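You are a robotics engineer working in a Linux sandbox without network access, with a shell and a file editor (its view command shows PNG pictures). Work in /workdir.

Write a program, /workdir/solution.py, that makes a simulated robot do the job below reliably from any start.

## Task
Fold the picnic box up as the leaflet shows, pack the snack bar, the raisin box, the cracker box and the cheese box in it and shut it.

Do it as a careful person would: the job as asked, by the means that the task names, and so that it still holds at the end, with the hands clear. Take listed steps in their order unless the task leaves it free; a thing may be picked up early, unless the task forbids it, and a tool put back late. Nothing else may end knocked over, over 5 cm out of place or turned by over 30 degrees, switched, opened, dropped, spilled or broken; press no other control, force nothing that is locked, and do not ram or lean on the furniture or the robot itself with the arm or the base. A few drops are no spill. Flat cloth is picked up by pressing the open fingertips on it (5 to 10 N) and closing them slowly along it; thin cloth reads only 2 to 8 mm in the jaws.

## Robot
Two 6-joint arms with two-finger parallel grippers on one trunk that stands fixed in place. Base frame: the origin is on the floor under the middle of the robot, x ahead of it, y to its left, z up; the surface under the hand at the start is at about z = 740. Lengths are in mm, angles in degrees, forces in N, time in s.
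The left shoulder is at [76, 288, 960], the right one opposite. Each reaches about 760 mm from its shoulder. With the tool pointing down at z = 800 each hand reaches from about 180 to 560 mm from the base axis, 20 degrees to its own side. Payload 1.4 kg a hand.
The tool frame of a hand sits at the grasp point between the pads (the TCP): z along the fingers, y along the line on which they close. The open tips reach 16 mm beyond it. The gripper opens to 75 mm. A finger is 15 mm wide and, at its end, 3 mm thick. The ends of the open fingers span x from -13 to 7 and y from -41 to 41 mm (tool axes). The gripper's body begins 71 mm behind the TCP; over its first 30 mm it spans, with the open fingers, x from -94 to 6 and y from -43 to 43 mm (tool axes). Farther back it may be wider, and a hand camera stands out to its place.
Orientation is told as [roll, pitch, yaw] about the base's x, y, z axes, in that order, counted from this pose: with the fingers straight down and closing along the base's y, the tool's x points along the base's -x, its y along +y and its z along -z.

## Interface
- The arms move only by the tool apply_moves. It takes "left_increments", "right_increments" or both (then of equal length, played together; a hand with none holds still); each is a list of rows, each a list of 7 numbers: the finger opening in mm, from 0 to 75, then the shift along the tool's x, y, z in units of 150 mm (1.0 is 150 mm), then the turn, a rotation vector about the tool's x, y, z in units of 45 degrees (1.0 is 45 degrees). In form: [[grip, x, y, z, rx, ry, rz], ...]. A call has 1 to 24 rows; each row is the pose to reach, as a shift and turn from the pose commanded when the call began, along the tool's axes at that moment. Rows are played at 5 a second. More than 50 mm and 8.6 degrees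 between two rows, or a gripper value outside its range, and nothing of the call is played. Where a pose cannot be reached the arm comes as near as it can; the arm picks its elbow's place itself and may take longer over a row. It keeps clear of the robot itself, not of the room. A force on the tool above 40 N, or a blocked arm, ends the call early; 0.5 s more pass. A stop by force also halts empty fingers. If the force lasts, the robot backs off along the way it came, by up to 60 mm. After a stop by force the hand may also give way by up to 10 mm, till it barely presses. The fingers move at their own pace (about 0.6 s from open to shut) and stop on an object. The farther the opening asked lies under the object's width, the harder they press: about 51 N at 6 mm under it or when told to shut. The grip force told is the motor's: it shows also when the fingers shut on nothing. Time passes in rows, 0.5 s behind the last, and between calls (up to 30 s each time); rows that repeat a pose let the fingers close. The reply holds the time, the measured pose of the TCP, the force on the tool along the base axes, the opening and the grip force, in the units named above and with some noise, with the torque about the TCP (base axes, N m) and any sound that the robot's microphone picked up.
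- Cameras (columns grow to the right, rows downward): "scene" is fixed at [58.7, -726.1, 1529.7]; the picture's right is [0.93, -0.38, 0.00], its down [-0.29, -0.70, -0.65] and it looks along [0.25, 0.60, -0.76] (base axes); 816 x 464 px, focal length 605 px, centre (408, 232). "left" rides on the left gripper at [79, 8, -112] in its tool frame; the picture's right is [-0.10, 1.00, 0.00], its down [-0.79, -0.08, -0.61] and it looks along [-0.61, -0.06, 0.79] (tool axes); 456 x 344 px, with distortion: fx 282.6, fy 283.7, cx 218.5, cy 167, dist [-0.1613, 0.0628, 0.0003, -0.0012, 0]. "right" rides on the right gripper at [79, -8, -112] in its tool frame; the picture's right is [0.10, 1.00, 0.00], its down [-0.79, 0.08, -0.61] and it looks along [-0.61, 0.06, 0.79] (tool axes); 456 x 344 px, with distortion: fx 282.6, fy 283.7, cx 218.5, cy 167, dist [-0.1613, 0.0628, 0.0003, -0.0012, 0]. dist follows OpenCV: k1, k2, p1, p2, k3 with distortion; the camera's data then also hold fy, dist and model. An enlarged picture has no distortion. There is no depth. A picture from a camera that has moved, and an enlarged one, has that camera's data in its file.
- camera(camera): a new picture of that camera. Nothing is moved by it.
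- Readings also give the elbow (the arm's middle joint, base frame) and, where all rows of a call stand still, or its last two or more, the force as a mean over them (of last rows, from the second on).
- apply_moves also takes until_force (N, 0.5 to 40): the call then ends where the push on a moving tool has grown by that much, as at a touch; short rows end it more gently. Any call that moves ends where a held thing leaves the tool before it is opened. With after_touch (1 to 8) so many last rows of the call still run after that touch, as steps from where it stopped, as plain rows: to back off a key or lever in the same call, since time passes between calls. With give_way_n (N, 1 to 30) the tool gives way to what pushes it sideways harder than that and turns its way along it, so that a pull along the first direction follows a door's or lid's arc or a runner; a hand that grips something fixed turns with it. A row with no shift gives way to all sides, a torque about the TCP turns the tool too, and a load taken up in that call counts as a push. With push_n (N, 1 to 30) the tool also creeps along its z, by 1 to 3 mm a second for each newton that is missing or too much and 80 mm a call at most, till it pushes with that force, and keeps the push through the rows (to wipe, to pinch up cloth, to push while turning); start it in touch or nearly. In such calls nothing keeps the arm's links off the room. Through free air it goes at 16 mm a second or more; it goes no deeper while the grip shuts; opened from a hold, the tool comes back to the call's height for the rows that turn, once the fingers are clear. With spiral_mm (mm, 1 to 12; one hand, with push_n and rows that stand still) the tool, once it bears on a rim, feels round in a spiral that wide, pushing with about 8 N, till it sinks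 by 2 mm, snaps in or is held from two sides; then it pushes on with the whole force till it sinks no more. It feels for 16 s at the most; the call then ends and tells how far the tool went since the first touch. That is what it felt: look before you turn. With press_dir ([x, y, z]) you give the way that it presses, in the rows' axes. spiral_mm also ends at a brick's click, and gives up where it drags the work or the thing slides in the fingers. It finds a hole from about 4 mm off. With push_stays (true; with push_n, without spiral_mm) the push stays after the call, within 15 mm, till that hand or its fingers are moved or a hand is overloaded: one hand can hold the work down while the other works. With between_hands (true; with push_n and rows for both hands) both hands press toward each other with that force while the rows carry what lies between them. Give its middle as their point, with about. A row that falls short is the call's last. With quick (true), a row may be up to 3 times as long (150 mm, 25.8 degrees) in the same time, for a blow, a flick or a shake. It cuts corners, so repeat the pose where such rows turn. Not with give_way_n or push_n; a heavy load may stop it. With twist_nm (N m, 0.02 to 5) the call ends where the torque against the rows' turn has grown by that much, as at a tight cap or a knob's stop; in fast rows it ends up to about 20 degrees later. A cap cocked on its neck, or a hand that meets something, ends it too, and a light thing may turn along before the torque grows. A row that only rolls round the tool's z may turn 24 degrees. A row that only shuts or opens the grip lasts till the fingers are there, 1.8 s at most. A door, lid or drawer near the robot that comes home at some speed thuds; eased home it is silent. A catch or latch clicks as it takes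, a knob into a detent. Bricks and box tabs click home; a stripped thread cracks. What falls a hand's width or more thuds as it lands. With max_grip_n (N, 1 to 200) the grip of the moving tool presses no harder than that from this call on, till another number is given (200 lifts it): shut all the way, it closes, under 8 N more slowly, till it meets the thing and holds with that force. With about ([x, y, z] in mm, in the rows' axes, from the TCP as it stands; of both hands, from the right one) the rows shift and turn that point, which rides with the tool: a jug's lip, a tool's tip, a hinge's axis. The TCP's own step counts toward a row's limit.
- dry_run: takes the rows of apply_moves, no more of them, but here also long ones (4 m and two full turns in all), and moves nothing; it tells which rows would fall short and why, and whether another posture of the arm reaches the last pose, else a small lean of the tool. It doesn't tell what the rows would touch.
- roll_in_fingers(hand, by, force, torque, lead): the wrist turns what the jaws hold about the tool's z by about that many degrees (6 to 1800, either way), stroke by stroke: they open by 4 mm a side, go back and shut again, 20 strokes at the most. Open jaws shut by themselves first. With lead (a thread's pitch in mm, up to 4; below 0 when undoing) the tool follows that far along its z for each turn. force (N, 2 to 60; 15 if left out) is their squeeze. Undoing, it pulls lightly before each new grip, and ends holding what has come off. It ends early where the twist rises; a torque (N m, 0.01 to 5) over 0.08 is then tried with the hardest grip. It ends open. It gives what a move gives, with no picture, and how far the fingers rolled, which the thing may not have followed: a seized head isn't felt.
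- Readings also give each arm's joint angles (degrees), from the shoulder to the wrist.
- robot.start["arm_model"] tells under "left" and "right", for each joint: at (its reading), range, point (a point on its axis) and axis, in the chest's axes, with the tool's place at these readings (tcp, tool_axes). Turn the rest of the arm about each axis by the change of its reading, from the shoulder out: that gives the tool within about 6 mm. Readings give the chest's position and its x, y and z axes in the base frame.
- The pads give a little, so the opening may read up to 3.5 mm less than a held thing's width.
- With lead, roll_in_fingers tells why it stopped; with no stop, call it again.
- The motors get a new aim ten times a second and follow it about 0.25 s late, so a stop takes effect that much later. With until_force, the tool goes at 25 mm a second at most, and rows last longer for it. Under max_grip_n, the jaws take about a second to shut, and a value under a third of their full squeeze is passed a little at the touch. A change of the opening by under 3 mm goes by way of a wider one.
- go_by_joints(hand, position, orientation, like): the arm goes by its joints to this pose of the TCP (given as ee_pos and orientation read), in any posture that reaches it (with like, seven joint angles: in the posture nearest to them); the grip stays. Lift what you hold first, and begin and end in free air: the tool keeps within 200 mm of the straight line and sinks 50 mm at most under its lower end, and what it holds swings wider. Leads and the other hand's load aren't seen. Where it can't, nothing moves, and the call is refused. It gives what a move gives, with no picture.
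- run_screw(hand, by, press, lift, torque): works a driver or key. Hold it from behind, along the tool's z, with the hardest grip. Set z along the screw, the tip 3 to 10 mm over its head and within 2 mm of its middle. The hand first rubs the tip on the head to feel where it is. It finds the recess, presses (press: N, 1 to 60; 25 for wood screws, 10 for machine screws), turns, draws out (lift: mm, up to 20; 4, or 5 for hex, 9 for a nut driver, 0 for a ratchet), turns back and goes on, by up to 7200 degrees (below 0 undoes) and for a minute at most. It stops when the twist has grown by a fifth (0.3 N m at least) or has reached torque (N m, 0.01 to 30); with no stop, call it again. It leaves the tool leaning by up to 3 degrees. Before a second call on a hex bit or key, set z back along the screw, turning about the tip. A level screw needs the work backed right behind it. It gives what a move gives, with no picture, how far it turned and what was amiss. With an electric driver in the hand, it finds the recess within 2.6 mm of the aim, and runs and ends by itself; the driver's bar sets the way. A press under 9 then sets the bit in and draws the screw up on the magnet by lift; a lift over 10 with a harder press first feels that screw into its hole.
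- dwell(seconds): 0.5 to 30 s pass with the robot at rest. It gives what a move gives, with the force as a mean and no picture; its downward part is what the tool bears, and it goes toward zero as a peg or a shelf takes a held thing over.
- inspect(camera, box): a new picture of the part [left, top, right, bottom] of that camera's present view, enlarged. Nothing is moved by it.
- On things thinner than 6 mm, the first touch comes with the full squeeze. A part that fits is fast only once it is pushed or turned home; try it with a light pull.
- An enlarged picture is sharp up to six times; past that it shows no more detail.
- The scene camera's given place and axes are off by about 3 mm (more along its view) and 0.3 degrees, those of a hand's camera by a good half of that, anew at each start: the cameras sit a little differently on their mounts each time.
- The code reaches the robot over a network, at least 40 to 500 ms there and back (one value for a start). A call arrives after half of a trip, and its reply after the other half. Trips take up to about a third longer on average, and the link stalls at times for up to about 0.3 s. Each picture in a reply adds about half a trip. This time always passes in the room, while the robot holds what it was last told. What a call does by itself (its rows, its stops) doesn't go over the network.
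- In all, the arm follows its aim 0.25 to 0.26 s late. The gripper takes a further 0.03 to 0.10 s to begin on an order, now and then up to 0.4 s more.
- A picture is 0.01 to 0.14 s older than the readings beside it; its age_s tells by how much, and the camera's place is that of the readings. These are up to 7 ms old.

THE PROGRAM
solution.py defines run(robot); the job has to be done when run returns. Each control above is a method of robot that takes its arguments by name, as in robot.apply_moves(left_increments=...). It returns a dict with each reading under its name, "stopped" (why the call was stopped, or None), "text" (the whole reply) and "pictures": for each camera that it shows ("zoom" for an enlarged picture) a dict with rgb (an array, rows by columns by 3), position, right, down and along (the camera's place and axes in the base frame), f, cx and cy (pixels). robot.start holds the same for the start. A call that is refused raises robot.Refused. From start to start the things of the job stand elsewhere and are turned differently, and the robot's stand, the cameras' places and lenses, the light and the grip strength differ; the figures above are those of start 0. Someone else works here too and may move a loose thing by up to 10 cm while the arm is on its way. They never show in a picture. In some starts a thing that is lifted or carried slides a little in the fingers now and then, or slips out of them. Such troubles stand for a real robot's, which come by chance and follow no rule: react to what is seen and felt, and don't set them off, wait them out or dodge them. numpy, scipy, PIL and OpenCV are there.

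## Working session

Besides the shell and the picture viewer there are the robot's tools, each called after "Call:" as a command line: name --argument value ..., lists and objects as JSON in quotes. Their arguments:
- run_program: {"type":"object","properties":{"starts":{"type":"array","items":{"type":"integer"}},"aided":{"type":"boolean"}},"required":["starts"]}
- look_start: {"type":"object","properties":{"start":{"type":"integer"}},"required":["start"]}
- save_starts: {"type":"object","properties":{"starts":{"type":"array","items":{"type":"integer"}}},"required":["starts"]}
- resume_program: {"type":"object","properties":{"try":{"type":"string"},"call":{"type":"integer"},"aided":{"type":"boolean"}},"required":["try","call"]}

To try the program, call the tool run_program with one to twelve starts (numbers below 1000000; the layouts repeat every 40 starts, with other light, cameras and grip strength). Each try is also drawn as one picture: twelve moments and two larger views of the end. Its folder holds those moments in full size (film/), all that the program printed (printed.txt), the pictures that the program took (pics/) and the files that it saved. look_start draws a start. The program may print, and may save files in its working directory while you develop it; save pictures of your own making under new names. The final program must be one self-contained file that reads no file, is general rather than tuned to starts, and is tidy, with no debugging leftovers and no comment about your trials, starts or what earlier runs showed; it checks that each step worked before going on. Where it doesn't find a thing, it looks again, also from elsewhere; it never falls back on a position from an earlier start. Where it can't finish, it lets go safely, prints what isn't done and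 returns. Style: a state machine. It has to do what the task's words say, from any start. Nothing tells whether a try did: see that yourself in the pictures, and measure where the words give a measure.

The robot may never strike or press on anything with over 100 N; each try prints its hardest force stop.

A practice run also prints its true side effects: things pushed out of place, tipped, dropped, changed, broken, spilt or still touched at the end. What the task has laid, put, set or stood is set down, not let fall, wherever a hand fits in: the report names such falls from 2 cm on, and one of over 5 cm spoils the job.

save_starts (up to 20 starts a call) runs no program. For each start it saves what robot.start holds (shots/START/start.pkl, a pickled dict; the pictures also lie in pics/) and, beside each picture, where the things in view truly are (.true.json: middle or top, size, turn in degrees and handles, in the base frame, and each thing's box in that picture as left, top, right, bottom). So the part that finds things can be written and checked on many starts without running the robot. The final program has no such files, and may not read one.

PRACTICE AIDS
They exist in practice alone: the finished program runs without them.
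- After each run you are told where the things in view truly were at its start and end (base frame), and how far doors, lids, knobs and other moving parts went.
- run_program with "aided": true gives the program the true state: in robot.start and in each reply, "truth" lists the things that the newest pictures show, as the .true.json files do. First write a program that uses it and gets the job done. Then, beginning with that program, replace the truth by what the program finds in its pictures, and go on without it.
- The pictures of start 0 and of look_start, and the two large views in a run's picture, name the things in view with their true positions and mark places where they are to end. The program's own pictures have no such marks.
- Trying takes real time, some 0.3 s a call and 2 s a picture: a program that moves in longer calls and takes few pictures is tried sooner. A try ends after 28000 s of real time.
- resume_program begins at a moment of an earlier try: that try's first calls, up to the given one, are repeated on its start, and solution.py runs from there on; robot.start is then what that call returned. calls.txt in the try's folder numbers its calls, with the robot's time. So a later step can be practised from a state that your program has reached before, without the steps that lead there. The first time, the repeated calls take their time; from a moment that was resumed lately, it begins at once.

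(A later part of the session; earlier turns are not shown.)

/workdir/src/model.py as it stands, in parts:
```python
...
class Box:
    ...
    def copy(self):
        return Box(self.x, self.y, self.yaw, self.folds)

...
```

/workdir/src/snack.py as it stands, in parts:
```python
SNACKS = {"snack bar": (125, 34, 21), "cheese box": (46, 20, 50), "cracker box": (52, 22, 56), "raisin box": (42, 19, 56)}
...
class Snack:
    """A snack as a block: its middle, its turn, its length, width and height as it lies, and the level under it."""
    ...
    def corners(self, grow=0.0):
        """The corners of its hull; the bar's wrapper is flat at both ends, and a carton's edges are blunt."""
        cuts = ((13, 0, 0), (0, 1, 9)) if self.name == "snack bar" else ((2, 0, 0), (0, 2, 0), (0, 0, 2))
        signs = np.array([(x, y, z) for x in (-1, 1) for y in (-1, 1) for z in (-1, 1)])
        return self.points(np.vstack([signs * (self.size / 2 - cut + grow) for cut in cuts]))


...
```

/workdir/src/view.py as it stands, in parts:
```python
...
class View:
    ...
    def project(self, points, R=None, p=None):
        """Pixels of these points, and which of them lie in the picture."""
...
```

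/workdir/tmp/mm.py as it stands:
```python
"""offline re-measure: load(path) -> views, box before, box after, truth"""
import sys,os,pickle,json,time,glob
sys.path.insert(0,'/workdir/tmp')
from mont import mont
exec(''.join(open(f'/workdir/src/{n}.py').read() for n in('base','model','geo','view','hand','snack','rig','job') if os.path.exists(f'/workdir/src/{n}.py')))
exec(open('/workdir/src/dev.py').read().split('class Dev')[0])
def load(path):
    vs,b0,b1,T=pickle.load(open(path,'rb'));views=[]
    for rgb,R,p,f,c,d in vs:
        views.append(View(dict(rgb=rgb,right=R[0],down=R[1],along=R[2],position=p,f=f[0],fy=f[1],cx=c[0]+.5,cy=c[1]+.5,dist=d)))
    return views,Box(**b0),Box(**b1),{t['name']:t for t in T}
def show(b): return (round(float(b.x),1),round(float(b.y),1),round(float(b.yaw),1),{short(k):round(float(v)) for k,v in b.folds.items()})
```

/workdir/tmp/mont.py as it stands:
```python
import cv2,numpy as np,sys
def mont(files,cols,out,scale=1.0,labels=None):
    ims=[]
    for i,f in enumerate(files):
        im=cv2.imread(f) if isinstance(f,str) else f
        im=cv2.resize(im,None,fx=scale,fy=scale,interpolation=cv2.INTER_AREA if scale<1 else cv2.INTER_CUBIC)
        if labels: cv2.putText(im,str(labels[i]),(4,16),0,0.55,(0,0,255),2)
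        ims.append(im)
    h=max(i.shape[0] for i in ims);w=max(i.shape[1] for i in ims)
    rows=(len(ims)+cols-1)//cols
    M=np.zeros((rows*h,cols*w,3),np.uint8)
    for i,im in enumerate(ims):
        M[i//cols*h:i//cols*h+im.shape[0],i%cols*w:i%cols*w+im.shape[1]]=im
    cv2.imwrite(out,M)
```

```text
truly, parts that move: picnic box right front ear turns from 90 (shut) to 0 (open) degrees: -0 at the start, -0 to -0 on the way, -0 at the end; picnic box front wall turns from 90 (shut) to 0 (open) degrees: 0 at the start, 0 to 0 on the way, 0 at the end; picnic box right outer wall turns from 90 (shut) to 0 (open) degrees: 0 at the start, 0 to 0 on the way, 0 at the end; picnic box right wall top turns from 90 (shut) to 0 (open) degrees: 0 at the start, 0 to 0 on the way, 0 at the end; picnic box right inner wall turns from 90 (shut) to 0 (open) degrees: 0 at the start, 0 to 0 on the way, 0 at the end; picnic box left front ear turns from 90 (shut) to 0 (open) degrees: -0 at the start, -0 to -0 on the way, -0 at the end; picnic box right back ear turns from 90 (shut) to 0 (open) degrees: 0 at the start, 0 to 0 on the way, 0 at the end; picnic box back wall turns from 90 (shut) to 0 (open) degrees: -0 at the start, -0 to -0 on the way, -0 at the end
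44 trouble tip [153, 256, 74] d [0, 2, 0] a 0 F [-4, 0, 0] H 0 | 419 -28 17 
TROUBLE the snack bar is gone

start 5: the program ran to its end; ended at 58 s after 43 calls; force stops 0; side effects: none; picture: runs/065_start5/film.png
truly, at the start (base frame, mm): picnic box middle [338.0, -83.0, 741.0], turned -63.0 degrees; snack bar middle [324.0, 325.0, 750.0], turned -10.0 degrees; picnic box inside top [341.0, -81.0, 743.0], turned -63.0 degrees; raisin box middle [404.0, 186.0, 768.0], turned 83.0 degrees; cracker box middle [325.0, -341.0, 768.0], turned -151.0 degrees; cheese box middle [317.0, -470.0, 765.0], turned -150.0 degrees; picnic box left outer wall middle [273.0, 42.0, 741.0], turned to 0.0 degrees (shut 90.0, open 0.0); picnic box left wall top middle [257.0, 73.0, 741.0], turned to 0.0 degrees (shut 90.0, open 0.0); picnic box left inner wall middle [241.0, 103.0, 741.0], turned to 0.0 degrees (shut 90.0, open 0.0); picnic box left front ear middle [190.0, -8.0, 741.0], turned to -0.0 degrees (shut 90.0, open 0.0); picnic box left back ear middle [361.0, 82.0, 741.0], turned to 0.0 degrees (shut 90.0, open 0.0); picnic box front wall middle [251.0, -128.0, 741.0], turned to 0.0 degrees (shut 90.0, open 0.0); picnic box right front ear middle [314.0, -247.0, 741.0], turned to -0.0 degrees (shut 90.0, open 0.0); picnic box back wall middle [425.0, -37.0, 741.0], turned to -0.0 degrees (shut 90.0, open 0.0); picnic box right outer wall middle [402.0, -207.0, 741.0], turned to 0.0 degrees (shut 90.0, open 0.0); picnic box left lid wing middle [456.0, 115.0, 741.0], turned to 0.0 degrees (shut 90.0, open 0.0)
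truly, at the end (base frame, mm): picnic box middle [338.0, -83.0, 741.0], turned -63.0 degrees; snack bar middle [324.0, 325.0, 750.0], turned -10.0 degrees; picnic box inside top [341.0, -81.0, 743.0], turned -63.0 degrees; raisin box middle [404.0, 186.0, 768.0], turned 83.0 degrees; cracker box middle [325.0, -341.0, 768.0], turned -151.0 degrees; cheese box middle [317.0, -470.0, 765.0], turned -150.0 degrees; picnic box right inner wall middle [434.0, -268.0, 741.0], turned to 0.0 degrees (shut 90.0, open 0.0); picnic box right wall top middle [418.0, -238.0, 741.0], turned to 0.0 degrees (shut 90.0, open 0.0); picnic box right outer wall middle [402.0, -207.0, 741.0], turned to 0.0 degrees (shut 90.0, open 0.0); picnic box right front ear middle [314.0, -247.0, 741.0], turned to -0.0 degrees (shut 90.0, open 0.0); picnic box right back ear middle [486.0, -158.0, 741.0], turned to 0.0 degrees (shut 90.0, open 0.0); picnic box left lid wing middle [456.0, 115.0, 741.0], turned to 0.0 degrees (shut 90.0, open 0.0); picnic box left back ear middle [361.0, 82.0, 741.0], turned to 0.0 degrees (shut 90.0, open 0.0); picnic box front wall middle [251.0, -128.0, 741.0], turned to 0.0 degrees (shut 90.0, open 0.0); picnic box right lid wing middle [567.0, -99.0, 741.0], turned to 0.0 degrees (shut 90.0, open 0.0); picnic box left inner wall middle [241.0, 103.0, 741.0], turned to 0.0 degrees (shut 90.0, open 0.0)
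truly, parts that move: picnic box left outer wall turns from 90 (shut) to 0 (open) degrees: 0 at the start, 0 to 0 on the way, 0 at the end; picnic box left wall top turns from 90 (shut) to 0 (open) degrees: 0 at the start, 0 to 0 on the way, 0 at the end; picnic box left inner wall turns from 90 (shut) to 0 (open) degrees: 0 at the start, 0 to 0 on the way, 0 at the end; picnic box left front ear turns from 90 (shut) to 0 (open) degrees: -0 at the start, -0 to -0 on the way, -0 at the end; picnic box left back ear turns from 90 (shut) to 0 (open) degrees: 0 at the start, 0 to 0 on the way, 0 at the end; picnic box front wall turns from 90 (shut) to 0 (open) degrees: 0 at the start, 0 to 0 on the way, 0 at the end; picnic box right front ear turns from 90 (shut) to 0 (open) degrees: -0 at the start, -0 to -0 on the way, -0 at the end; picnic box back wall turns from 90 (shut) to 0 (open) degrees: -0 at the start, -0 to -0 on the way, -0 at the end
43 trouble tip [271, 328, 236] d [-2, 0, 0] a 0 F [-4, -1, -1] H -1 | 338 -83 27 
TROUBLE the snack bar is not to be seen

start 9: the program ran to its end; ended at 38 s after 35 calls; force stops 0; side effects: none; picture: runs/065_start9/film.png
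truly, at the start (base frame, mm): picnic box middle [432.0, 76.0, 741.0], turned -59.0 degrees; snack bar middle [391.0, 463.0, 750.0], turned 96.0 degrees; picnic box inside top [436.0, 78.0, 743.0], turned -59.0 degrees; raisin box middle [485.0, 342.0, 768.0], turned 97.0 degrees; cracker box middle [403.0, -179.0, 768.0], turned 88.0 degrees; cheese box middle [549.0, -210.0, 765.0], turned 8.0 degrees; picnic box left front ear middle [280.0, 143.0, 741.0], turned to -0.0 degrees (shut 90.0, open 0.0); picnic box front wall middle [348.0, 26.0, 741.0], turned to 0.0 degrees (shut 90.0, open 0.0); picnic box left outer wall middle [361.0, 196.0, 741.0], turned to 0.0 degrees (shut 90.0, open 0.0); picnic box left wall top middle [343.0, 226.0, 741.0], turned to 0.0 degrees (shut 90.0, open 0.0); picnic box left inner wall middle [326.0, 256.0, 741.0], turned to 0.0 degrees (shut 90.0, open 0.0); picnic box right front ear middle [418.0, -89.0, 741.0], turned to -0.0 degrees (shut 90.0, open 0.0); picnic box left back ear middle [447.0, 241.0, 741.0], turned to 0.0 degrees (shut 90.0, open 0.0); picnic box right outer wall middle [504.0, -44.0, 741.0], turned to 0.0 degrees (shut 90.0, open 0.0); picnic box back wall middle [517.0, 126.0, 741.0], turned to -0.0 degrees (shut 90.0, open 0.0); picnic box right wall top middle [522.0, -74.0, 741.0], turned to 0.0 degrees (shut 90.0, open 0.0)
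truly, at the end (base frame, mm): picnic box middle [432.0, 76.0, 741.0], turned -59.0 degrees; snack bar middle [391.0, 463.0, 750.0], turned 96.0 degrees; picnic box inside top [436.0, 78.0, 743.0], turned -59.0 degrees; cracker box middle [403.0, -179.0, 768.0], turned 88.0 degrees; cheese box middle [549.0, -210.0, 765.0], turned 8.0 degrees; picnic box left inner wall middle [326.0, 256.0, 741.0], turned to 0.0 degrees (shut 90.0, open 0.0); picnic box left lid wing middle [540.0, 280.0, 741.0], turned to 0.0 degrees (shut 90.0, open 0.0); picnic box lid middle [600.0, 175.0, 741.0], turned to -0.0 degrees (shut 90.0, open 0.0); picnic box back wall middle [517.0, 126.0, 741.0], turned to -0.0 degrees (shut 90.0, open 0.0); picnic box tuck flap middle [679.0, 222.0, 741.0], turned to -0.0 degrees (shut 90.0, open 0.0); picnic box front wall middle [348.0, 26.0, 741.0], turned to 0.0 degrees (shut 90.0, open 0.0)
truly, parts that move: picnic box left front ear turns from 90 (shut) to 0 (open) degrees: -0 at the start, -0 to -0 on the way, -0 at the end; picnic box front wall turns from 90 (shut) to 0 (open) degrees: 0 at the start, 0 to 0 on the way, 0 at the end; picnic box left outer wall turns from 90 (shut) to 0 (open) degrees: 0 at the start, 0 to 0 on the way, 0 at the end; picnic box left wall top turns from 90 (shut) to 0 (open) degrees: 0 at the start, 0 to 0 on the way, 0 at the end; picnic box left inner wall turns from 90 (shut) to 0 (open) degrees: 0 at the start, 0 to 0 on the way, 0 at the end; picnic box right front ear turns from 90 (shut) to 0 (open) degrees: -0 at the start, -0 to -0 on the way, -0 at the end; picnic box left back ear turns from 90 (shut) to 0 (open) degrees: 0 at the start, 0 to 0 on the way, 0 at the end; picnic box right outer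 wall turns from 90 (shut) to 0 (open) degrees: 0 at the start, 0 to 0 on the way, 0 at the end
35 trouble tip [156, 342, 75] d [-1, -1, 1] a 0 F [0, 0, 0] H 0 | 432 76 31 
TROUBLE the snack bar is gone

start 13: the program ran to its end; ended at 40 s after 35 calls; force stops 0; side effects: none; picture: runs/065_start13/film.png
truly, at the start (base frame, mm): picnic box middle [344.0, -124.0, 741.0], turned -86.0 degrees; snack bar middle [286.0, 209.0, 750.0], turned 153.0 degrees; picnic box inside top [348.0, -124.0, 743.0], turned -86.0 degrees; raisin box middle [391.0, 167.0, 768.0], turned 163.0 degrees; cracker box middle [241.0, -365.0, 768.0], turned 62.0 degrees; cheese box middle [530.0, -332.0, 765.0], turned 125.0 degrees; picnic box left inner wall middle [330.0, 85.0, 741.0], turned to 0.0 degrees (shut 90.0, open 0.0); picnic box left wall top middle [333.0, 50.0, 741.0], turned to 0.0 degrees (shut 90.0, open 0.0); picnic box left outer wall middle [335.0, 16.0, 741.0], turned to 0.0 degrees (shut 90.0, open 0.0); picnic box right front ear middle [257.0, -265.0, 741.0], turned to -0.0 degrees (shut 90.0, open 0.0); picnic box left front ear middle [239.0, 4.0, 741.0], turned to -0.0 degrees (shut 90.0, open 0.0); picnic box right outer wall middle [354.0, -264.0, 741.0], turned to 0.0 degrees (shut 90.0, open 0.0); picnic box right wall top middle [356.0, -299.0, 741.0], turned to 0.0 degrees (shut 90.0, open 0.0); picnic box left back ear middle [432.0, 17.0, 741.0], turned to 0.0 degrees (shut 90.0, open 0.0); picnic box right inner wall middle [358.0, -333.0, 741.0], turned to 0.0 degrees (shut 90.0, open 0.0); picnic box front wall middle [247.0, -131.0, 741.0], turned to 0.0 degrees (shut 90.0, open 0.0)
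truly, at the end (base frame, mm): picnic box middle [344.0, -124.0, 741.0], turned -86.0 degrees; snack bar middle [286.0, 209.0, 750.0], turned 153.0 degrees; raisin box middle [391.0, 167.0, 768.0], turned 163.0 degrees; cracker box middle [241.0, -365.0, 768.0], turned 62.0 degrees; cheese box middle [530.0, -332.0, 765.0], turned 125.0 degrees; picnic box right front ear middle [257.0, -265.0, 741.0], turned to -0.0 degrees (shut 90.0, open 0.0); picnic box right inner wall middle [358.0, -333.0, 741.0], turned to 0.0 degrees (shut 90.0, open 0.0); picnic box right wall top middle [356.0, -299.0, 741.0], turned to 0.0 degrees (shut 90.0, open 0.0); picnic box right outer wall middle [354.0, -264.0, 741.0], turned to 0.0 degrees (shut 90.0, open 0.0); picnic box right back ear middle [450.0, -252.0, 741.0], turned to 0.0 degrees (shut 90.0, open 0.0); picnic box front wall middle [247.0, -131.0, 741.0], turned to 0.0 degrees (shut 90.0, open 0.0); picnic box back wall middle [442.0, -118.0, 741.0], turned to -0.0 degrees (shut 90.0, open 0.0); picnic box right lid wing middle [548.0, -231.0, 741.0], turned to 0.0 degrees (shut 90.0, open 0.0); picnic box left front ear middle [239.0, 4.0, 741.0], turned to -0.0 degrees (shut 90.0, open 0.0); picnic box lid middle [538.0, -111.0, 741.0], turned to -0.0 degrees (shut 90.0, open 0.0); picnic box left outer wall middle [335.0, 16.0, 741.0], turned to 0.0 degrees (shut 90.0, open 0.0)
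truly, parts that move: picnic box left inner wall turns from 90 (shut) to 0 (open) degrees: 0 at the start, 0 to 0 on the way, 0 at the end; picnic box left wall top turns from 90 (shut) to 0 (open) degrees: 0 at the start, 0 to 0 on the way, 0 at the end; picnic box left outer wall turns from 90 (shut) to 0 (open) degrees: 0 at the start, 0 to 0 on the way, 0 at the end; picnic box right front ear turns from 90 (shut) to 0 (open) degrees: -0 at the start, -0 to -0 on the way, -0 at the end; picnic box left front ear turns from 90 (shut) to 0 (open) degrees: -0 at the start, -0 to -0 on the way, -0 at the end; picnic box right outer wall turns from 90 (shut) to 0 (open) degrees: 0 at the start, 0 to 0 on the way, 0 at the end; picnic box right wall top turns from 90 (shut) to 0 (open) degrees: 0 at the start, 0 to 0 on the way, 0 at the end; picnic box left back ear turns from 90 (shut) to 0 (open) degrees: 0 at the start, 0 to 0 on the way, 0 at the end
35 trouble tip [-108, -222, 89] d [1, -3, -1] a 0 F [2, 0, 0] H 0 | 344 -124 4 
TROUBLE the cracker box is gone

start 17: the program ran to its end; ended at 63 s after 44 calls; force stops 0; side effects: none; picture: runs/065_start17/film.png
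truly, at the start (base frame, mm): picnic box middle [337.0, -74.0, 741.0], turned -115.0 degrees; snack bar middle [432.0, 254.0, 750.0], turned 62.0 degrees; picnic box inside top [341.0, -75.0, 743.0], turned -115.0 degrees; raisin box middle [571.0, 125.0, 768.0], turned 44.0 degrees; cracker box middle [531.0, -368.0, 768.0], turned 110.0 degrees; cheese box middle [363.0, -401.0, 765.0], turned 133.0 degrees; picnic box right outer wall middle [278.0, -201.0, 741.0], turned to 0.0 degrees (shut 90.0, open 0.0); picnic box right wall top middle [264.0, -232.0, 741.0], turned to 0.0 degrees (shut 90.0, open 0.0); picnic box right front ear middle [193.0, -155.0, 741.0], turned to -0.0 degrees (shut 90.0, open 0.0); picnic box right inner wall middle [249.0, -263.0, 741.0], turned to 0.0 degrees (shut 90.0, open 0.0); picnic box right back ear middle [368.0, -237.0, 741.0], turned to 0.0 degrees (shut 90.0, open 0.0); picnic box front wall middle [248.0, -33.0, 741.0], turned to 0.0 degrees (shut 90.0, open 0.0); picnic box back wall middle [426.0, -115.0, 741.0], turned to -0.0 degrees (shut 90.0, open 0.0); picnic box right lid wing middle [464.0, -265.0, 741.0], turned to 0.0 degrees (shut 90.0, open 0.0); picnic box lid middle [514.0, -155.0, 741.0], turned to -0.0 degrees (shut 90.0, open 0.0); picnic box left outer wall middle [396.0, 54.0, 741.0], turned to 0.0 degrees (shut 90.0, open 0.0)
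truly, at the end (base frame, mm): picnic box middle [337.0, -74.0, 741.0], turned -115.0 degrees; snack bar middle [432.0, 254.0, 750.0], turned 62.0 degrees; picnic box inside top [341.0, -75.0, 743.0], turned -115.0 degrees; raisin box middle [571.0, 125.0, 768.0], turned 44.0 degrees; cracker box middle [531.0, -368.0, 768.0], turned 110.0 degrees; cheese box middle [503.0, -462.0, 765.0], turned 165.0 degrees; picnic box left inner wall middle [425.0, 116.0, 741.0], turned to 0.0 degrees (shut 90.0, open 0.0); picnic box left wall top middle [410.0, 85.0, 741.0], turned to 0.0 degrees (shut 90.0, open 0.0); picnic box left outer wall middle [396.0, 54.0, 741.0], turned to 0.0 degrees (shut 90.0, open 0.0); picnic box left front ear middle [306.0, 89.0, 741.0], turned to -0.0 degrees (shut 90.0, open 0.0); picnic box right lid wing middle [464.0, -265.0, 741.0], turned to 0.0 degrees (shut 90.0, open 0.0); picnic box left back ear middle [481.0, 8.0, 741.0], turned to 0.0 degrees (shut 90.0, open 0.0); picnic box right back ear middle [368.0, -237.0, 741.0], turned to 0.0 degrees (shut 90.0, open 0.0); picnic box tuck flap middle [598.0, -194.0, 741.0], turned to -0.0 degrees (shut 90.0, open 0.0); picnic box lid middle [514.0, -155.0, 741.0], turned to -0.0 degrees (shut 90.0, open 0.0); picnic box right inner wall middle [249.0, -263.0, 741.0], turned to 0.0 degrees (shut 90.0, open 0.0)
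truly, parts that move: picnic box right outer wall turns from 90 (shut) to 0 (open) degrees: 0 at the start, 0 to 0 on the way, 0 at the end; picnic box right wall top turns from 90 (shut) to 0 (open) degrees: 0 at the start, 0 to 0 on the way, 0 at the end; picnic box right front ear turns from 90 (shut) to 0 (open) degrees: -0 at the start, -0 to -0 on the way, -0 at the end; picnic box right inner wall turns from 90 (shut) to 0 (open) degrees: 0 at the start, 0 to 0 on the way, 0 at the end; picnic box right back ear turns from 90 (shut) to 0 (open) degrees: 0 at the start, 0 to 0 on the way, 0 at the end; picnic box front wall turns from 90 (shut) to 0 (open) degrees: 0 at the start, 0 to 0 on the way, 0 at the end; picnic box back wall turns from 90 (shut) to 0 (open) degrees: -0 at the start, -0 to -0 on the way, -0 at the end; picnic box right lid wing turns from 90 (shut) to 0 (open) degrees: 0 at the start, 0 to 0 on the way, 0 at the end
44 trouble tip [-53, 327, 75] d [-1, -1, 1] a 0 F [0, 0, 1] H 0 | 337 -74 -25 
TROUBLE the snack bar is gone

start 19: the program ran to its end; ended at 52 s after 43 calls; force stops 0; side effects: none; picture: runs/065_start19/film.png
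truly, at the start (base frame, mm): picnic box middle [330.0, 83.0, 741.0], turned -106.0 degrees; snack bar middle [499.0, 468.0, 750.0], turned 54.0 degrees; picnic box inside top [334.0, 82.0, 743.0], turned -106.0 degrees; raisin box middle [481.0, 379.0, 768.0], turned 10.0 degrees; cracker box middle [356.0, -305.0, 768.0], turned 102.0 degrees; cheese box middle [565.0, -156.0, 765.0], turned -35.0 degrees; picnic box right wall top middle [281.0, -85.0, 741.0], turned to 0.0 degrees (shut 90.0, open 0.0); picnic box left outer wall middle [368.0, 218.0, 741.0], turned to 0.0 degrees (shut 90.0, open 0.0); picnic box right outer wall middle [291.0, -51.0, 741.0], turned to 0.0 degrees (shut 90.0, open 0.0); picnic box right inner wall middle [272.0, -118.0, 741.0], turned to 0.0 degrees (shut 90.0, open 0.0); picnic box left wall top middle [378.0, 251.0, 741.0], turned to 0.0 degrees (shut 90.0, open 0.0); picnic box left front ear middle [274.0, 240.0, 741.0], turned to -0.0 degrees (shut 90.0, open 0.0); picnic box right back ear middle [385.0, -73.0, 741.0], turned to 0.0 degrees (shut 90.0, open 0.0); picnic box left inner wall middle [387.0, 284.0, 741.0], turned to 0.0 degrees (shut 90.0, open 0.0); picnic box left back ear middle [460.0, 186.0, 741.0], turned to 0.0 degrees (shut 90.0, open 0.0); picnic box right front ear middle [200.0, -20.0, 741.0], turned to -0.0 degrees (shut 90.0, open 0.0)
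truly, at the end (base frame, mm): picnic box middle [330.0, 83.0, 741.0], turned -106.0 degrees; snack bar middle [499.0, 468.0, 750.0], turned 54.0 degrees; picnic box inside top [334.0, 82.0, 743.0], turned -106.0 degrees; raisin box middle [481.0, 379.0, 768.0], turned 10.0 degrees; cracker box middle [356.0, -305.0, 768.0], turned 102.0 degrees; cheese box middle [565.0, -156.0, 765.0], turned -35.0 degrees; picnic box left inner wall middle [387.0, 284.0, 741.0], turned to 0.0 degrees (shut 90.0, open 0.0); picnic box left wall top middle [378.0, 251.0, 741.0], turned to 0.0 degrees (shut 90.0, open 0.0); picnic box left outer wall middle [368.0, 218.0, 741.0], turned to 0.0 degrees (shut 90.0, open 0.0); picnic box left back ear middle [460.0, 186.0, 741.0], turned to 0.0 degrees (shut 90.0, open 0.0); picnic box left front ear middle [274.0, 240.0, 741.0], turned to -0.0 degrees (shut 90.0, open 0.0); picnic box left lid wing middle [551.0, 145.0, 741.0], turned to 0.0 degrees (shut 90.0, open 0.0); picnic box right lid wing middle [485.0, -87.0, 741.0], turned to 0.0 degrees (shut 90.0, open 0.0); picnic box right back ear middle [385.0, -73.0, 741.0], turned to 0.0 degrees (shut 90.0, open 0.0); picnic box right inner wall middle [272.0, -118.0, 741.0], turned to 0.0 degrees (shut 90.0, open 0.0); picnic box back wall middle [424.0, 56.0, 741.0], turned to -0.0 degrees (shut 90.0, open 0.0)
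truly, parts that move: picnic box right wall top turns from 90 (shut) to 0 (open) degrees: 0 at the start, 0 to 0 on the way, 0 at the end; picnic box left outer wall turns from 90 (shut) to 0 (open) degrees: 0 at the start, 0 to 0 on the way, 0 at the end; picnic box right outer wall turns from 90 (shut) to 0 (open) degrees: 0 at the start, 0 to 0 on the way, 0 at the end; picnic box right inner wall turns from 90 (shut) to 0 (open) degrees: 0 at the start, 0 to 0 on the way, 0 at the end; picnic box left wall top turns from 90 (shut) to 0 (open) degrees: 0 at the start, 0 to 0 on the way, 0 at the end; picnic box left front ear turns from 90 (shut) to 0 (open) degrees: -0 at the start, -0 to -0 on the way, -0 at the end; picnic box right back ear turns from 90 (shut) to 0 (open) degrees: 0 at the start, 0 to 0 on the way, 0 at the end; picnic box left inner wall turns from 90 (shut) to 0 (open) degrees: 0 at the start, 0 to 0 on the way, 0 at the end
43 trouble tip [29, 269, 235] d [0, -1, 0] a 0 F [1, 0, 0] H -3 | 330 83 -16 
TROUBLE the snack bar is not to be seen

start 21: the program ran to its end; ended at 84 s after 62 calls; force stops 0; side effects: none; picture: runs/065_start21/film.png
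truly, at the start (base frame, mm): picnic box middle [375.0, -57.0, 741.0], turned -122.0 degrees; snack bar middle [645.0, 131.0, 750.0], turned -170.0 degrees; picnic box inside top [379.0, -59.0, 743.0], turned -122.0 degrees; raisin box middle [543.0, 209.0, 768.0], turned -71.0 degrees; cracker box middle [612.0, -368.0, 768.0], turned -52.0 degrees; cheese box middle [360.0, -406.0, 765.0], turned -38.0 degrees; picnic box right outer wall middle [301.0, -176.0, 741.0], turned to 0.0 degrees (shut 90.0, open 0.0); picnic box right wall top middle [283.0, -206.0, 741.0], turned to 0.0 degrees (shut 90.0, open 0.0); picnic box right inner wall middle [265.0, -235.0, 741.0], turned to 0.0 degrees (shut 90.0, open 0.0); picnic box right front ear middle [222.0, -121.0, 741.0], turned to -0.0 degrees (shut 90.0, open 0.0); picnic box right back ear middle [386.0, -223.0, 741.0], turned to 0.0 degrees (shut 90.0, open 0.0); picnic box front wall middle [292.0, -6.0, 741.0], turned to 0.0 degrees (shut 90.0, open 0.0); picnic box back wall middle [459.0, -109.0, 741.0], turned to -0.0 degrees (shut 90.0, open 0.0); picnic box right lid wing middle [478.0, -263.0, 741.0], turned to 0.0 degrees (shut 90.0, open 0.0); picnic box lid middle [540.0, -160.0, 741.0], turned to -0.0 degrees (shut 90.0, open 0.0); picnic box left front ear middle [364.0, 108.0, 741.0], turned to -0.0 degrees (shut 90.0, open 0.0)
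truly, at the end (base frame, mm): picnic box middle [375.0, -57.0, 741.0], turned -122.0 degrees; snack bar middle [645.0, 131.0, 750.0], turned -170.0 degrees; raisin box middle [506.0, 461.0, 768.0], turned 15.0 degrees; cracker box middle [393.0, -456.0, 768.0], turned -15.0 degrees; cheese box middle [507.0, -456.0, 765.0], turned -15.0 degrees; picnic box left inner wall middle [485.0, 121.0, 741.0], turned to 0.0 degrees (shut 90.0, open 0.0); picnic box left wall top middle [467.0, 91.0, 741.0], turned to 0.0 degrees (shut 90.0, open 0.0); picnic box left outer wall middle [449.0, 62.0, 741.0], turned to 0.0 degrees (shut 90.0, open 0.0); picnic box right lid wing middle [478.0, -263.0, 741.0], turned to 0.0 degrees (shut 90.0, open 0.0); picnic box right back ear middle [386.0, -223.0, 741.0], turned to 0.0 degrees (shut 90.0, open 0.0); leaflet middle [826.0, -46.0, 873.0], turned -90.0 degrees; picnic box left front ear middle [364.0, 108.0, 741.0], turned to -0.0 degrees (shut 90.0, open 0.0); picnic box right inner wall middle [265.0, -235.0, 741.0], turned to 0.0 degrees (shut 90.0, open 0.0); picnic box right wall top middle [283.0, -206.0, 741.0], turned to 0.0 degrees (shut 90.0, open 0.0); picnic box back wall middle [459.0, -109.0, 741.0], turned to -0.0 degrees (shut 90.0, open 0.0); picnic box lid middle [540.0, -160.0, 741.0], turned to -0.0 degrees (shut 90.0, open 0.0)
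truly, parts that move: picnic box right outer wall turns from 90 (shut) to 0 (open) degrees: 0 at the start, 0 to 0 on the way, 0 at the end; picnic box right wall top turns from 90 (shut) to 0 (open) degrees: 0 at the start, 0 to 0 on the way, 0 at the end; picnic box right inner wall turns from 90 (shut) to 0 (open) degrees: 0 at the start, 0 to 0 on the way, 0 at the end; picnic box right front ear turns from 90 (shut) to 0 (open) degrees: -0 at the start, -0 to -0 on the way, -0 at the end; picnic box right back ear turns from 90 (shut) to 0 (open) degrees: 0 at the start, 0 to 0 on the way, 0 at the end; picnic box front wall turns from 90 (shut) to 0 (open) degrees: 0 at the start, 0 to 0 on the way, 0 at the end; picnic box back wall turns from 90 (shut) to 0 (open) degrees: -0 at the start, -0 to -0 on the way, -0 at the end; picnic box right lid wing turns from 90 (shut) to 0 (open) degrees: 0 at the start, 0 to 0 on the way, 0 at the end
62 trouble tip [121, 289, 70] d [-1, 0, 0] a 0 F [-8, 2, 0] H 0 | 375 -57 -32 
TROUBLE the snack bar is gone

start 24: the program ran to its end; ended at 147 s after 89 calls; force stops 0; side effects: none; picture: runs/065_start24/film.png
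truly, at the start (base frame, mm): picnic box middle [321.0, -41.0, 741.0], turned -59.0 degrees; snack bar middle [264.0, 257.0, 750.0], turned 170.0 degrees; picnic box inside top [325.0, -38.0, 743.0], turned -59.0 degrees; raisin box middle [429.0, 298.0, 768.0], turned 105.0 degrees; cracker box middle [257.0, -362.0, 768.0], turned 143.0 degrees; cheese box middle [496.0, -501.0, 765.0], turned -34.0 degrees; picnic box left outer wall middle [249.0, 80.0, 741.0], turned to 0.0 degrees (shut 90.0, open 0.0); picnic box right front ear middle [308.0, -206.0, 741.0], turned to -0.0 degrees (shut 90.0, open 0.0); picnic box left wall top middle [231.0, 110.0, 741.0], turned to 0.0 degrees (shut 90.0, open 0.0); picnic box front wall middle [237.0, -91.0, 741.0], turned to 0.0 degrees (shut 90.0, open 0.0); picnic box left back ear middle [335.0, 125.0, 741.0], turned to 0.0 degrees (shut 90.0, open 0.0); picnic box left inner wall middle [214.0, 139.0, 741.0], turned to 0.0 degrees (shut 90.0, open 0.0); picnic box left front ear middle [169.0, 25.0, 741.0], turned to -0.0 degrees (shut 90.0, open 0.0); picnic box right outer wall middle [393.0, -161.0, 741.0], turned to 0.0 degrees (shut 90.0, open 0.0); picnic box right wall top middle [411.0, -191.0, 741.0], turned to 0.0 degrees (shut 90.0, open 0.0); picnic box back wall middle [406.0, 10.0, 741.0], turned to -0.0 degrees (shut 90.0, open 0.0)
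truly, at the end (base frame, mm): picnic box middle [336.0, -33.0, 742.0], turned -67.0 degrees; snack bar middle [385.0, 464.0, 750.0], turned 166.0 degrees; picnic box inside top [340.0, -31.0, 743.0], turned -67.0 degrees; raisin box middle [570.0, 464.0, 768.0], turned -165.0 degrees; cracker box middle [389.0, -453.0, 768.0], turned 40.0 degrees; cheese box middle [496.0, -501.0, 765.0], turned -34.0 degrees; picnic box left wall top middle [268.0, 128.0, 742.0], turned to 1.1 degrees (shut 90.0, open 0.0); picnic box right front ear middle [300.0, -195.0, 742.0], turned to 0.0 degrees (shut 90.0, open 0.0); picnic box left inner wall middle [254.0, 159.0, 742.0], turned to -0.0 degrees (shut 90.0, open 0.0); picnic box left outer wall middle [281.0, 96.0, 741.0], turned to -0.0 degrees (shut 90.0, open 0.0); picnic box left back ear middle [372.0, 129.0, 742.0], turned to 0.0 degrees (shut 90.0, open 0.0); picnic box right outer wall middle [391.0, -162.0, 742.0], turned to 0.0 degrees (shut 90.0, open 0.0); picnic box right wall top middle [405.0, -194.0, 742.0], turned to 0.7 degrees (shut 90.0, open 0.0); picnic box right inner wall middle [418.0, -225.0, 742.0], turned to -0.0 degrees (shut 90.0, open 0.0); picnic box left front ear middle [194.0, 53.0, 742.0], turned to 0.0 degrees (shut 90.0, open 0.0); picnic box front wall middle [246.0, -71.0, 742.0], turned to 0.1 degrees (shut 90.0, open 0.0)
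truly, parts that move: picnic box left outer wall turns from 90 (shut) to 0 (open) degrees: 0 at the start, -0.1 to 0 on the way, -0 at the end; picnic box right front ear turns from 90 (shut) to 0 (open) degrees: -0 at the start, -0 to -0 on the way, 0 at the end; picnic box left wall top turns from 90 (shut) to 0 (open) degrees: 0 at the start, 0 to 1.1 on the way, 1.1 at the end; picnic box front wall turns from 90 (shut) to 0 (open) degrees: 0 at the start, 0 to 0.1 on the way, 0.1 at the end; picnic box left back ear turns from 90 (shut) to 0 (open) degrees: 0 at the start, 0 to 0 on the way, 0 at the end; picnic box left inner wall turns from 90 (shut) to 0 (open) degrees: 0 at the start, 0 to 0 on the way, -0 at the end; picnic box left front ear turns from 90 (shut) to 0 (open) degrees: -0 at the start, -0 to -0 on the way, 0 at the end; picnic box right outer wall turns from 90 (shut) to 0 (open) degrees: 0 at the start, -0.1 to 0 on the way, 0 at the end
89 trouble tip [27, 178, 138] d [-2, 1, 0] a 0 F [-1, -1, -1] H 0 | 336 -33 23 
TROUBLE the box does not slide
```

```bash
cd /workdir; for k in 1 3 5 9 13 17 19 21 24; do echo "-- $k"; grep -E 'scan|close|calibrated|picked|TROUBLE|!|slid|pressed|measure' runs/065_start$k/notes.txt | sed -e 's/ tip \[.*|/ |/' | cut -c1-210; done
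```

```text
-- 1
27 calibrated 13 2.6 | 413 -72 8 
30 scan 0 | 413 -72 8 
33 scan 1 snac 594 196 (-4 3 -1) chee 702 -243 (2 -0 18) crac 685 -383 (-3 -1 6) rais 453 223 (-4 1 -1) | 413 -72 8 
35 close rais 452 220 (-5 -1 -1) | 413 -72 8 
38 picked raisin box (180, 20, np.float64(0.0)) 18.7 | 413 -72 8 
46 close snac NONE | 413 -72 8 
TROUBLE the snack bar is gone
-- 3
27 calibrated 13 2.4 | 419 -28 17 
30 scan 0 | 419 -28 17 
33 scan 1 snac 494 263 (-6 3 0) chee 326 -249 (-6 -0 -7) crac 721 -108 (-6 -2 -2) rais 745 247 (-5 1 -0) | 419 -28 17 
35 close chee 328 -245 (-5 3 0) | 419 -28 17 
38 picked cheese box (0, 0, np.float64(0.0)) 19.5 | 419 -28 17 
44 close snac NONE | 419 -28 17 
TROUBLE the snack bar is gone
-- 5
27 calibrated 13 1.8 | 338 -83 27 
30 scan 0 | 338 -83 27 
33 scan 1 snac 327 326 (3 2 -1) chee NONE crac NONE rais 406 187 (2 2 -4) | 338 -83 27 
37 scan 2 snac NONE chee 319 -469 (2 1 3) crac 327 -338 (3 2 7) rais 406 188 (3 2 -3) | 338 -83 27 
40 scan 3 snac NONE chee 319 -469 (3 0 2) crac 327 -341 (3 -0 4) rais 405 187 (2 1 -2) | 338 -83 27 
43 scan 4 snac NONE chee 318 -469 (2 0 2) crac 328 -341 (4 -0 2) rais 405 187 (2 1 -2) | 338 -83 27 
TROUBLE the snack bar is not to be seen
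-- 9
27 calibrated 13 1.4 | 432 76 31 
30 scan 0 | 432 76 31 
33 scan 1 snac 390 458 (-0 -5 0) chee 547 -216 (-2 -7 5) crac 401 -183 (-2 -5 3) rais 484 338 (-0 -3 -1) | 432 76 31 
35 close snac NONE | 432 76 31 
TROUBLE the snack bar is gone
-- 13
27 calibrated 13 1.8 | 344 -124 4 
30 scan 0 | 344 -124 4 
33 scan 1 snac 281 210 (-4 1 -1) chee 529 -333 (-0 -1 3) crac 239 -365 (-2 -0 -4) rais 386 170 (-4 3 -4) | 344 -124 4 
35 close crac NONE | 344 -124 4 
TROUBLE the cracker box is gone
-- 17
27 calibrated 13 1.6 | 337 -74 -25 
30 scan 0 | 337 -74 -25 
33 scan 1 snac 429 256 (-2 3 1) chee 363 -400 (0 1 -9) crac 531 -367 (1 1 -1) rais 567 126 (-3 2 -2) | 337 -74 -25 
35 close chee 362 -397 (-1 4 -1) | 337 -74 -25 
38 picked cheese box (0, 20, np.float64(0.0)) 19.7 | 337 -74 -25 
44 close snac NONE | 337 -74 -25 
TROUBLE the snack bar is gone
-- 19
27 calibrated 13 2.4 | 330 83 -16 
30 scan 0 | 330 83 -16 
33 scan 1 snac 498 469 (-0 2 1) chee 562 -154 (-3 1 -28) crac NONE rais 480 380 (-0 2 1) | 330 83 -16 
37 scan 2 snac NONE chee 564 -157 (-1 -2 4) crac 354 -308 (-2 -3 -6) rais 480 380 (-0 2 -0) | 330 83 -16 
40 scan 3 snac NONE chee 564 -157 (-1 -2 4) crac 353 -308 (-3 -3 -6) rais 480 379 (-1 0 -1) | 330 83 -16 
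43 scan 4 snac NONE chee 564 -155 (-1 1 -18) crac 353 -308 (-3 -3 -5) rais 480 379 (-1 0 3) | 330 83 -16 
TROUBLE the snack bar is not to be seen
-- 21
27 calibrated 11 7.9 | 375 -57 -32 
30 scan 0 | 375 -57 -32 
33 scan 1 snac 644 126 (-0 -5 -0) chee 358 -412 (-2 -6 -5) crac 608 -370 (-3 -3 -3) rais 542 206 (-0 -2 -4) | 375 -57 -32 
35 close chee 355 -408 (-5 -2 0) | 375 -57 -32 
38 picked cheese box (0, 20, np.float64(0.0)) 19.6 | 375 -57 -32 
44 close rais 539 209 (-4 0 -2) | 375 -57 -32 
47 picked raisin box (0, 20, np.float64(0.0)) 18.5 | 375 -57 -32 
53 close crac 605 -367 (-7 1 0) | 375 -57 -32 
56 picked cracker box (0, 35, np.float64(0.0)) 21.4 | 375 -57 -32 
62 close snac NONE | 375 -57 -32 
TROUBLE the snack bar is gone
-- 24
27 calibrated 13 2.1 | 321 -41 31 
30 scan 0 | 321 -41 31 
33 scan 1 snac 263 254 (-1 -2 -1) chee 492 -506 (-3 -6 3) crac 253 -367 (-3 -6 2) rais 427 294 (-2 -3 2) | 321 -41 31 
35 close crac 254 -367 (-2 -5 -0) | 321 -41 31 
38 picked cracker box (0, -28, np.float64(0.0)) 21.6 | 321 -41 31 
44 close snac 264 249 (1 -7 -1) | 321 -41 31 
47 picked snack bar (0, -28, np.float64(0.0)) 33.5 | 321 -41 31 
53 close rais 428 291 (-1 -7 -1) | 321 -41 31 
56 picked raisin box (0, 20, np.float64(0.0)) 18.6 | 321 -41 31 
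63 pressed | 321 -41 31 
64 slid | 333 -34 24 
68 measure 318 est 333.1 -39.2 24.1 {} sd [0.3, 0.3, 0.1] mis 0.0 | 334 -34 24 
70 pressed | 334 -34 24 
71 slid | 334 -34 24 
75 measure 315 est 334.3 -38.9 23.5 {} sd [0.3, 0.3, 0.1] mis 0.0 | 335 -34 23 
77 pressed | 335 -34 23 
78 slid | 335 -34 23 
82 measure 313 est 334.9 -38.5 23.3 {} sd [0.3, 0.3, 0.1] mis 0.0 | 336 -33 23 
84 pressed | 336 -33 23 
85 slid | 336 -33 23 
89 measure 315 est 335.5 -38.0 23.0 {} sd [0.3, 0.3, 0.1] mis 0.0 | 336 -33 23 
TROUBLE the box does not slide
```

```bash
cd /workdir; cat > tmp/sv3.py <<'E'
exec(open('/workdir/tmp/mm.py').read())
ims=[];lab=[]
for k in(1,3,9,13,17,21,5,19):
    f=sorted(glob.glob(f'/workdir/runs/065_start{k}/s0*.pkl'))[-1];vs,B,_,T=load(f)
    for v in ([vs[0]] if len(vs)==1 else vs[0:4:2]):
        im=v.rgb[:,:,::-1].copy()
        for n in SNACKS:
            if n in T: s=Snack(n,*T[n]['centre'][:2],T[n]['yaw']);px,ok=v.project(s.corners());ok.any() and cv2.polylines(im,[cv2.convexHull(np.round(px).astype(np.int32))],1,(0,0,255))
        ims.append(im);lab.append(k)
mont(ims,4,'/workdir/tmp/m1.png',.8,lab)
E
python3 tmp/sv3.py
```

```text
(no output)
```

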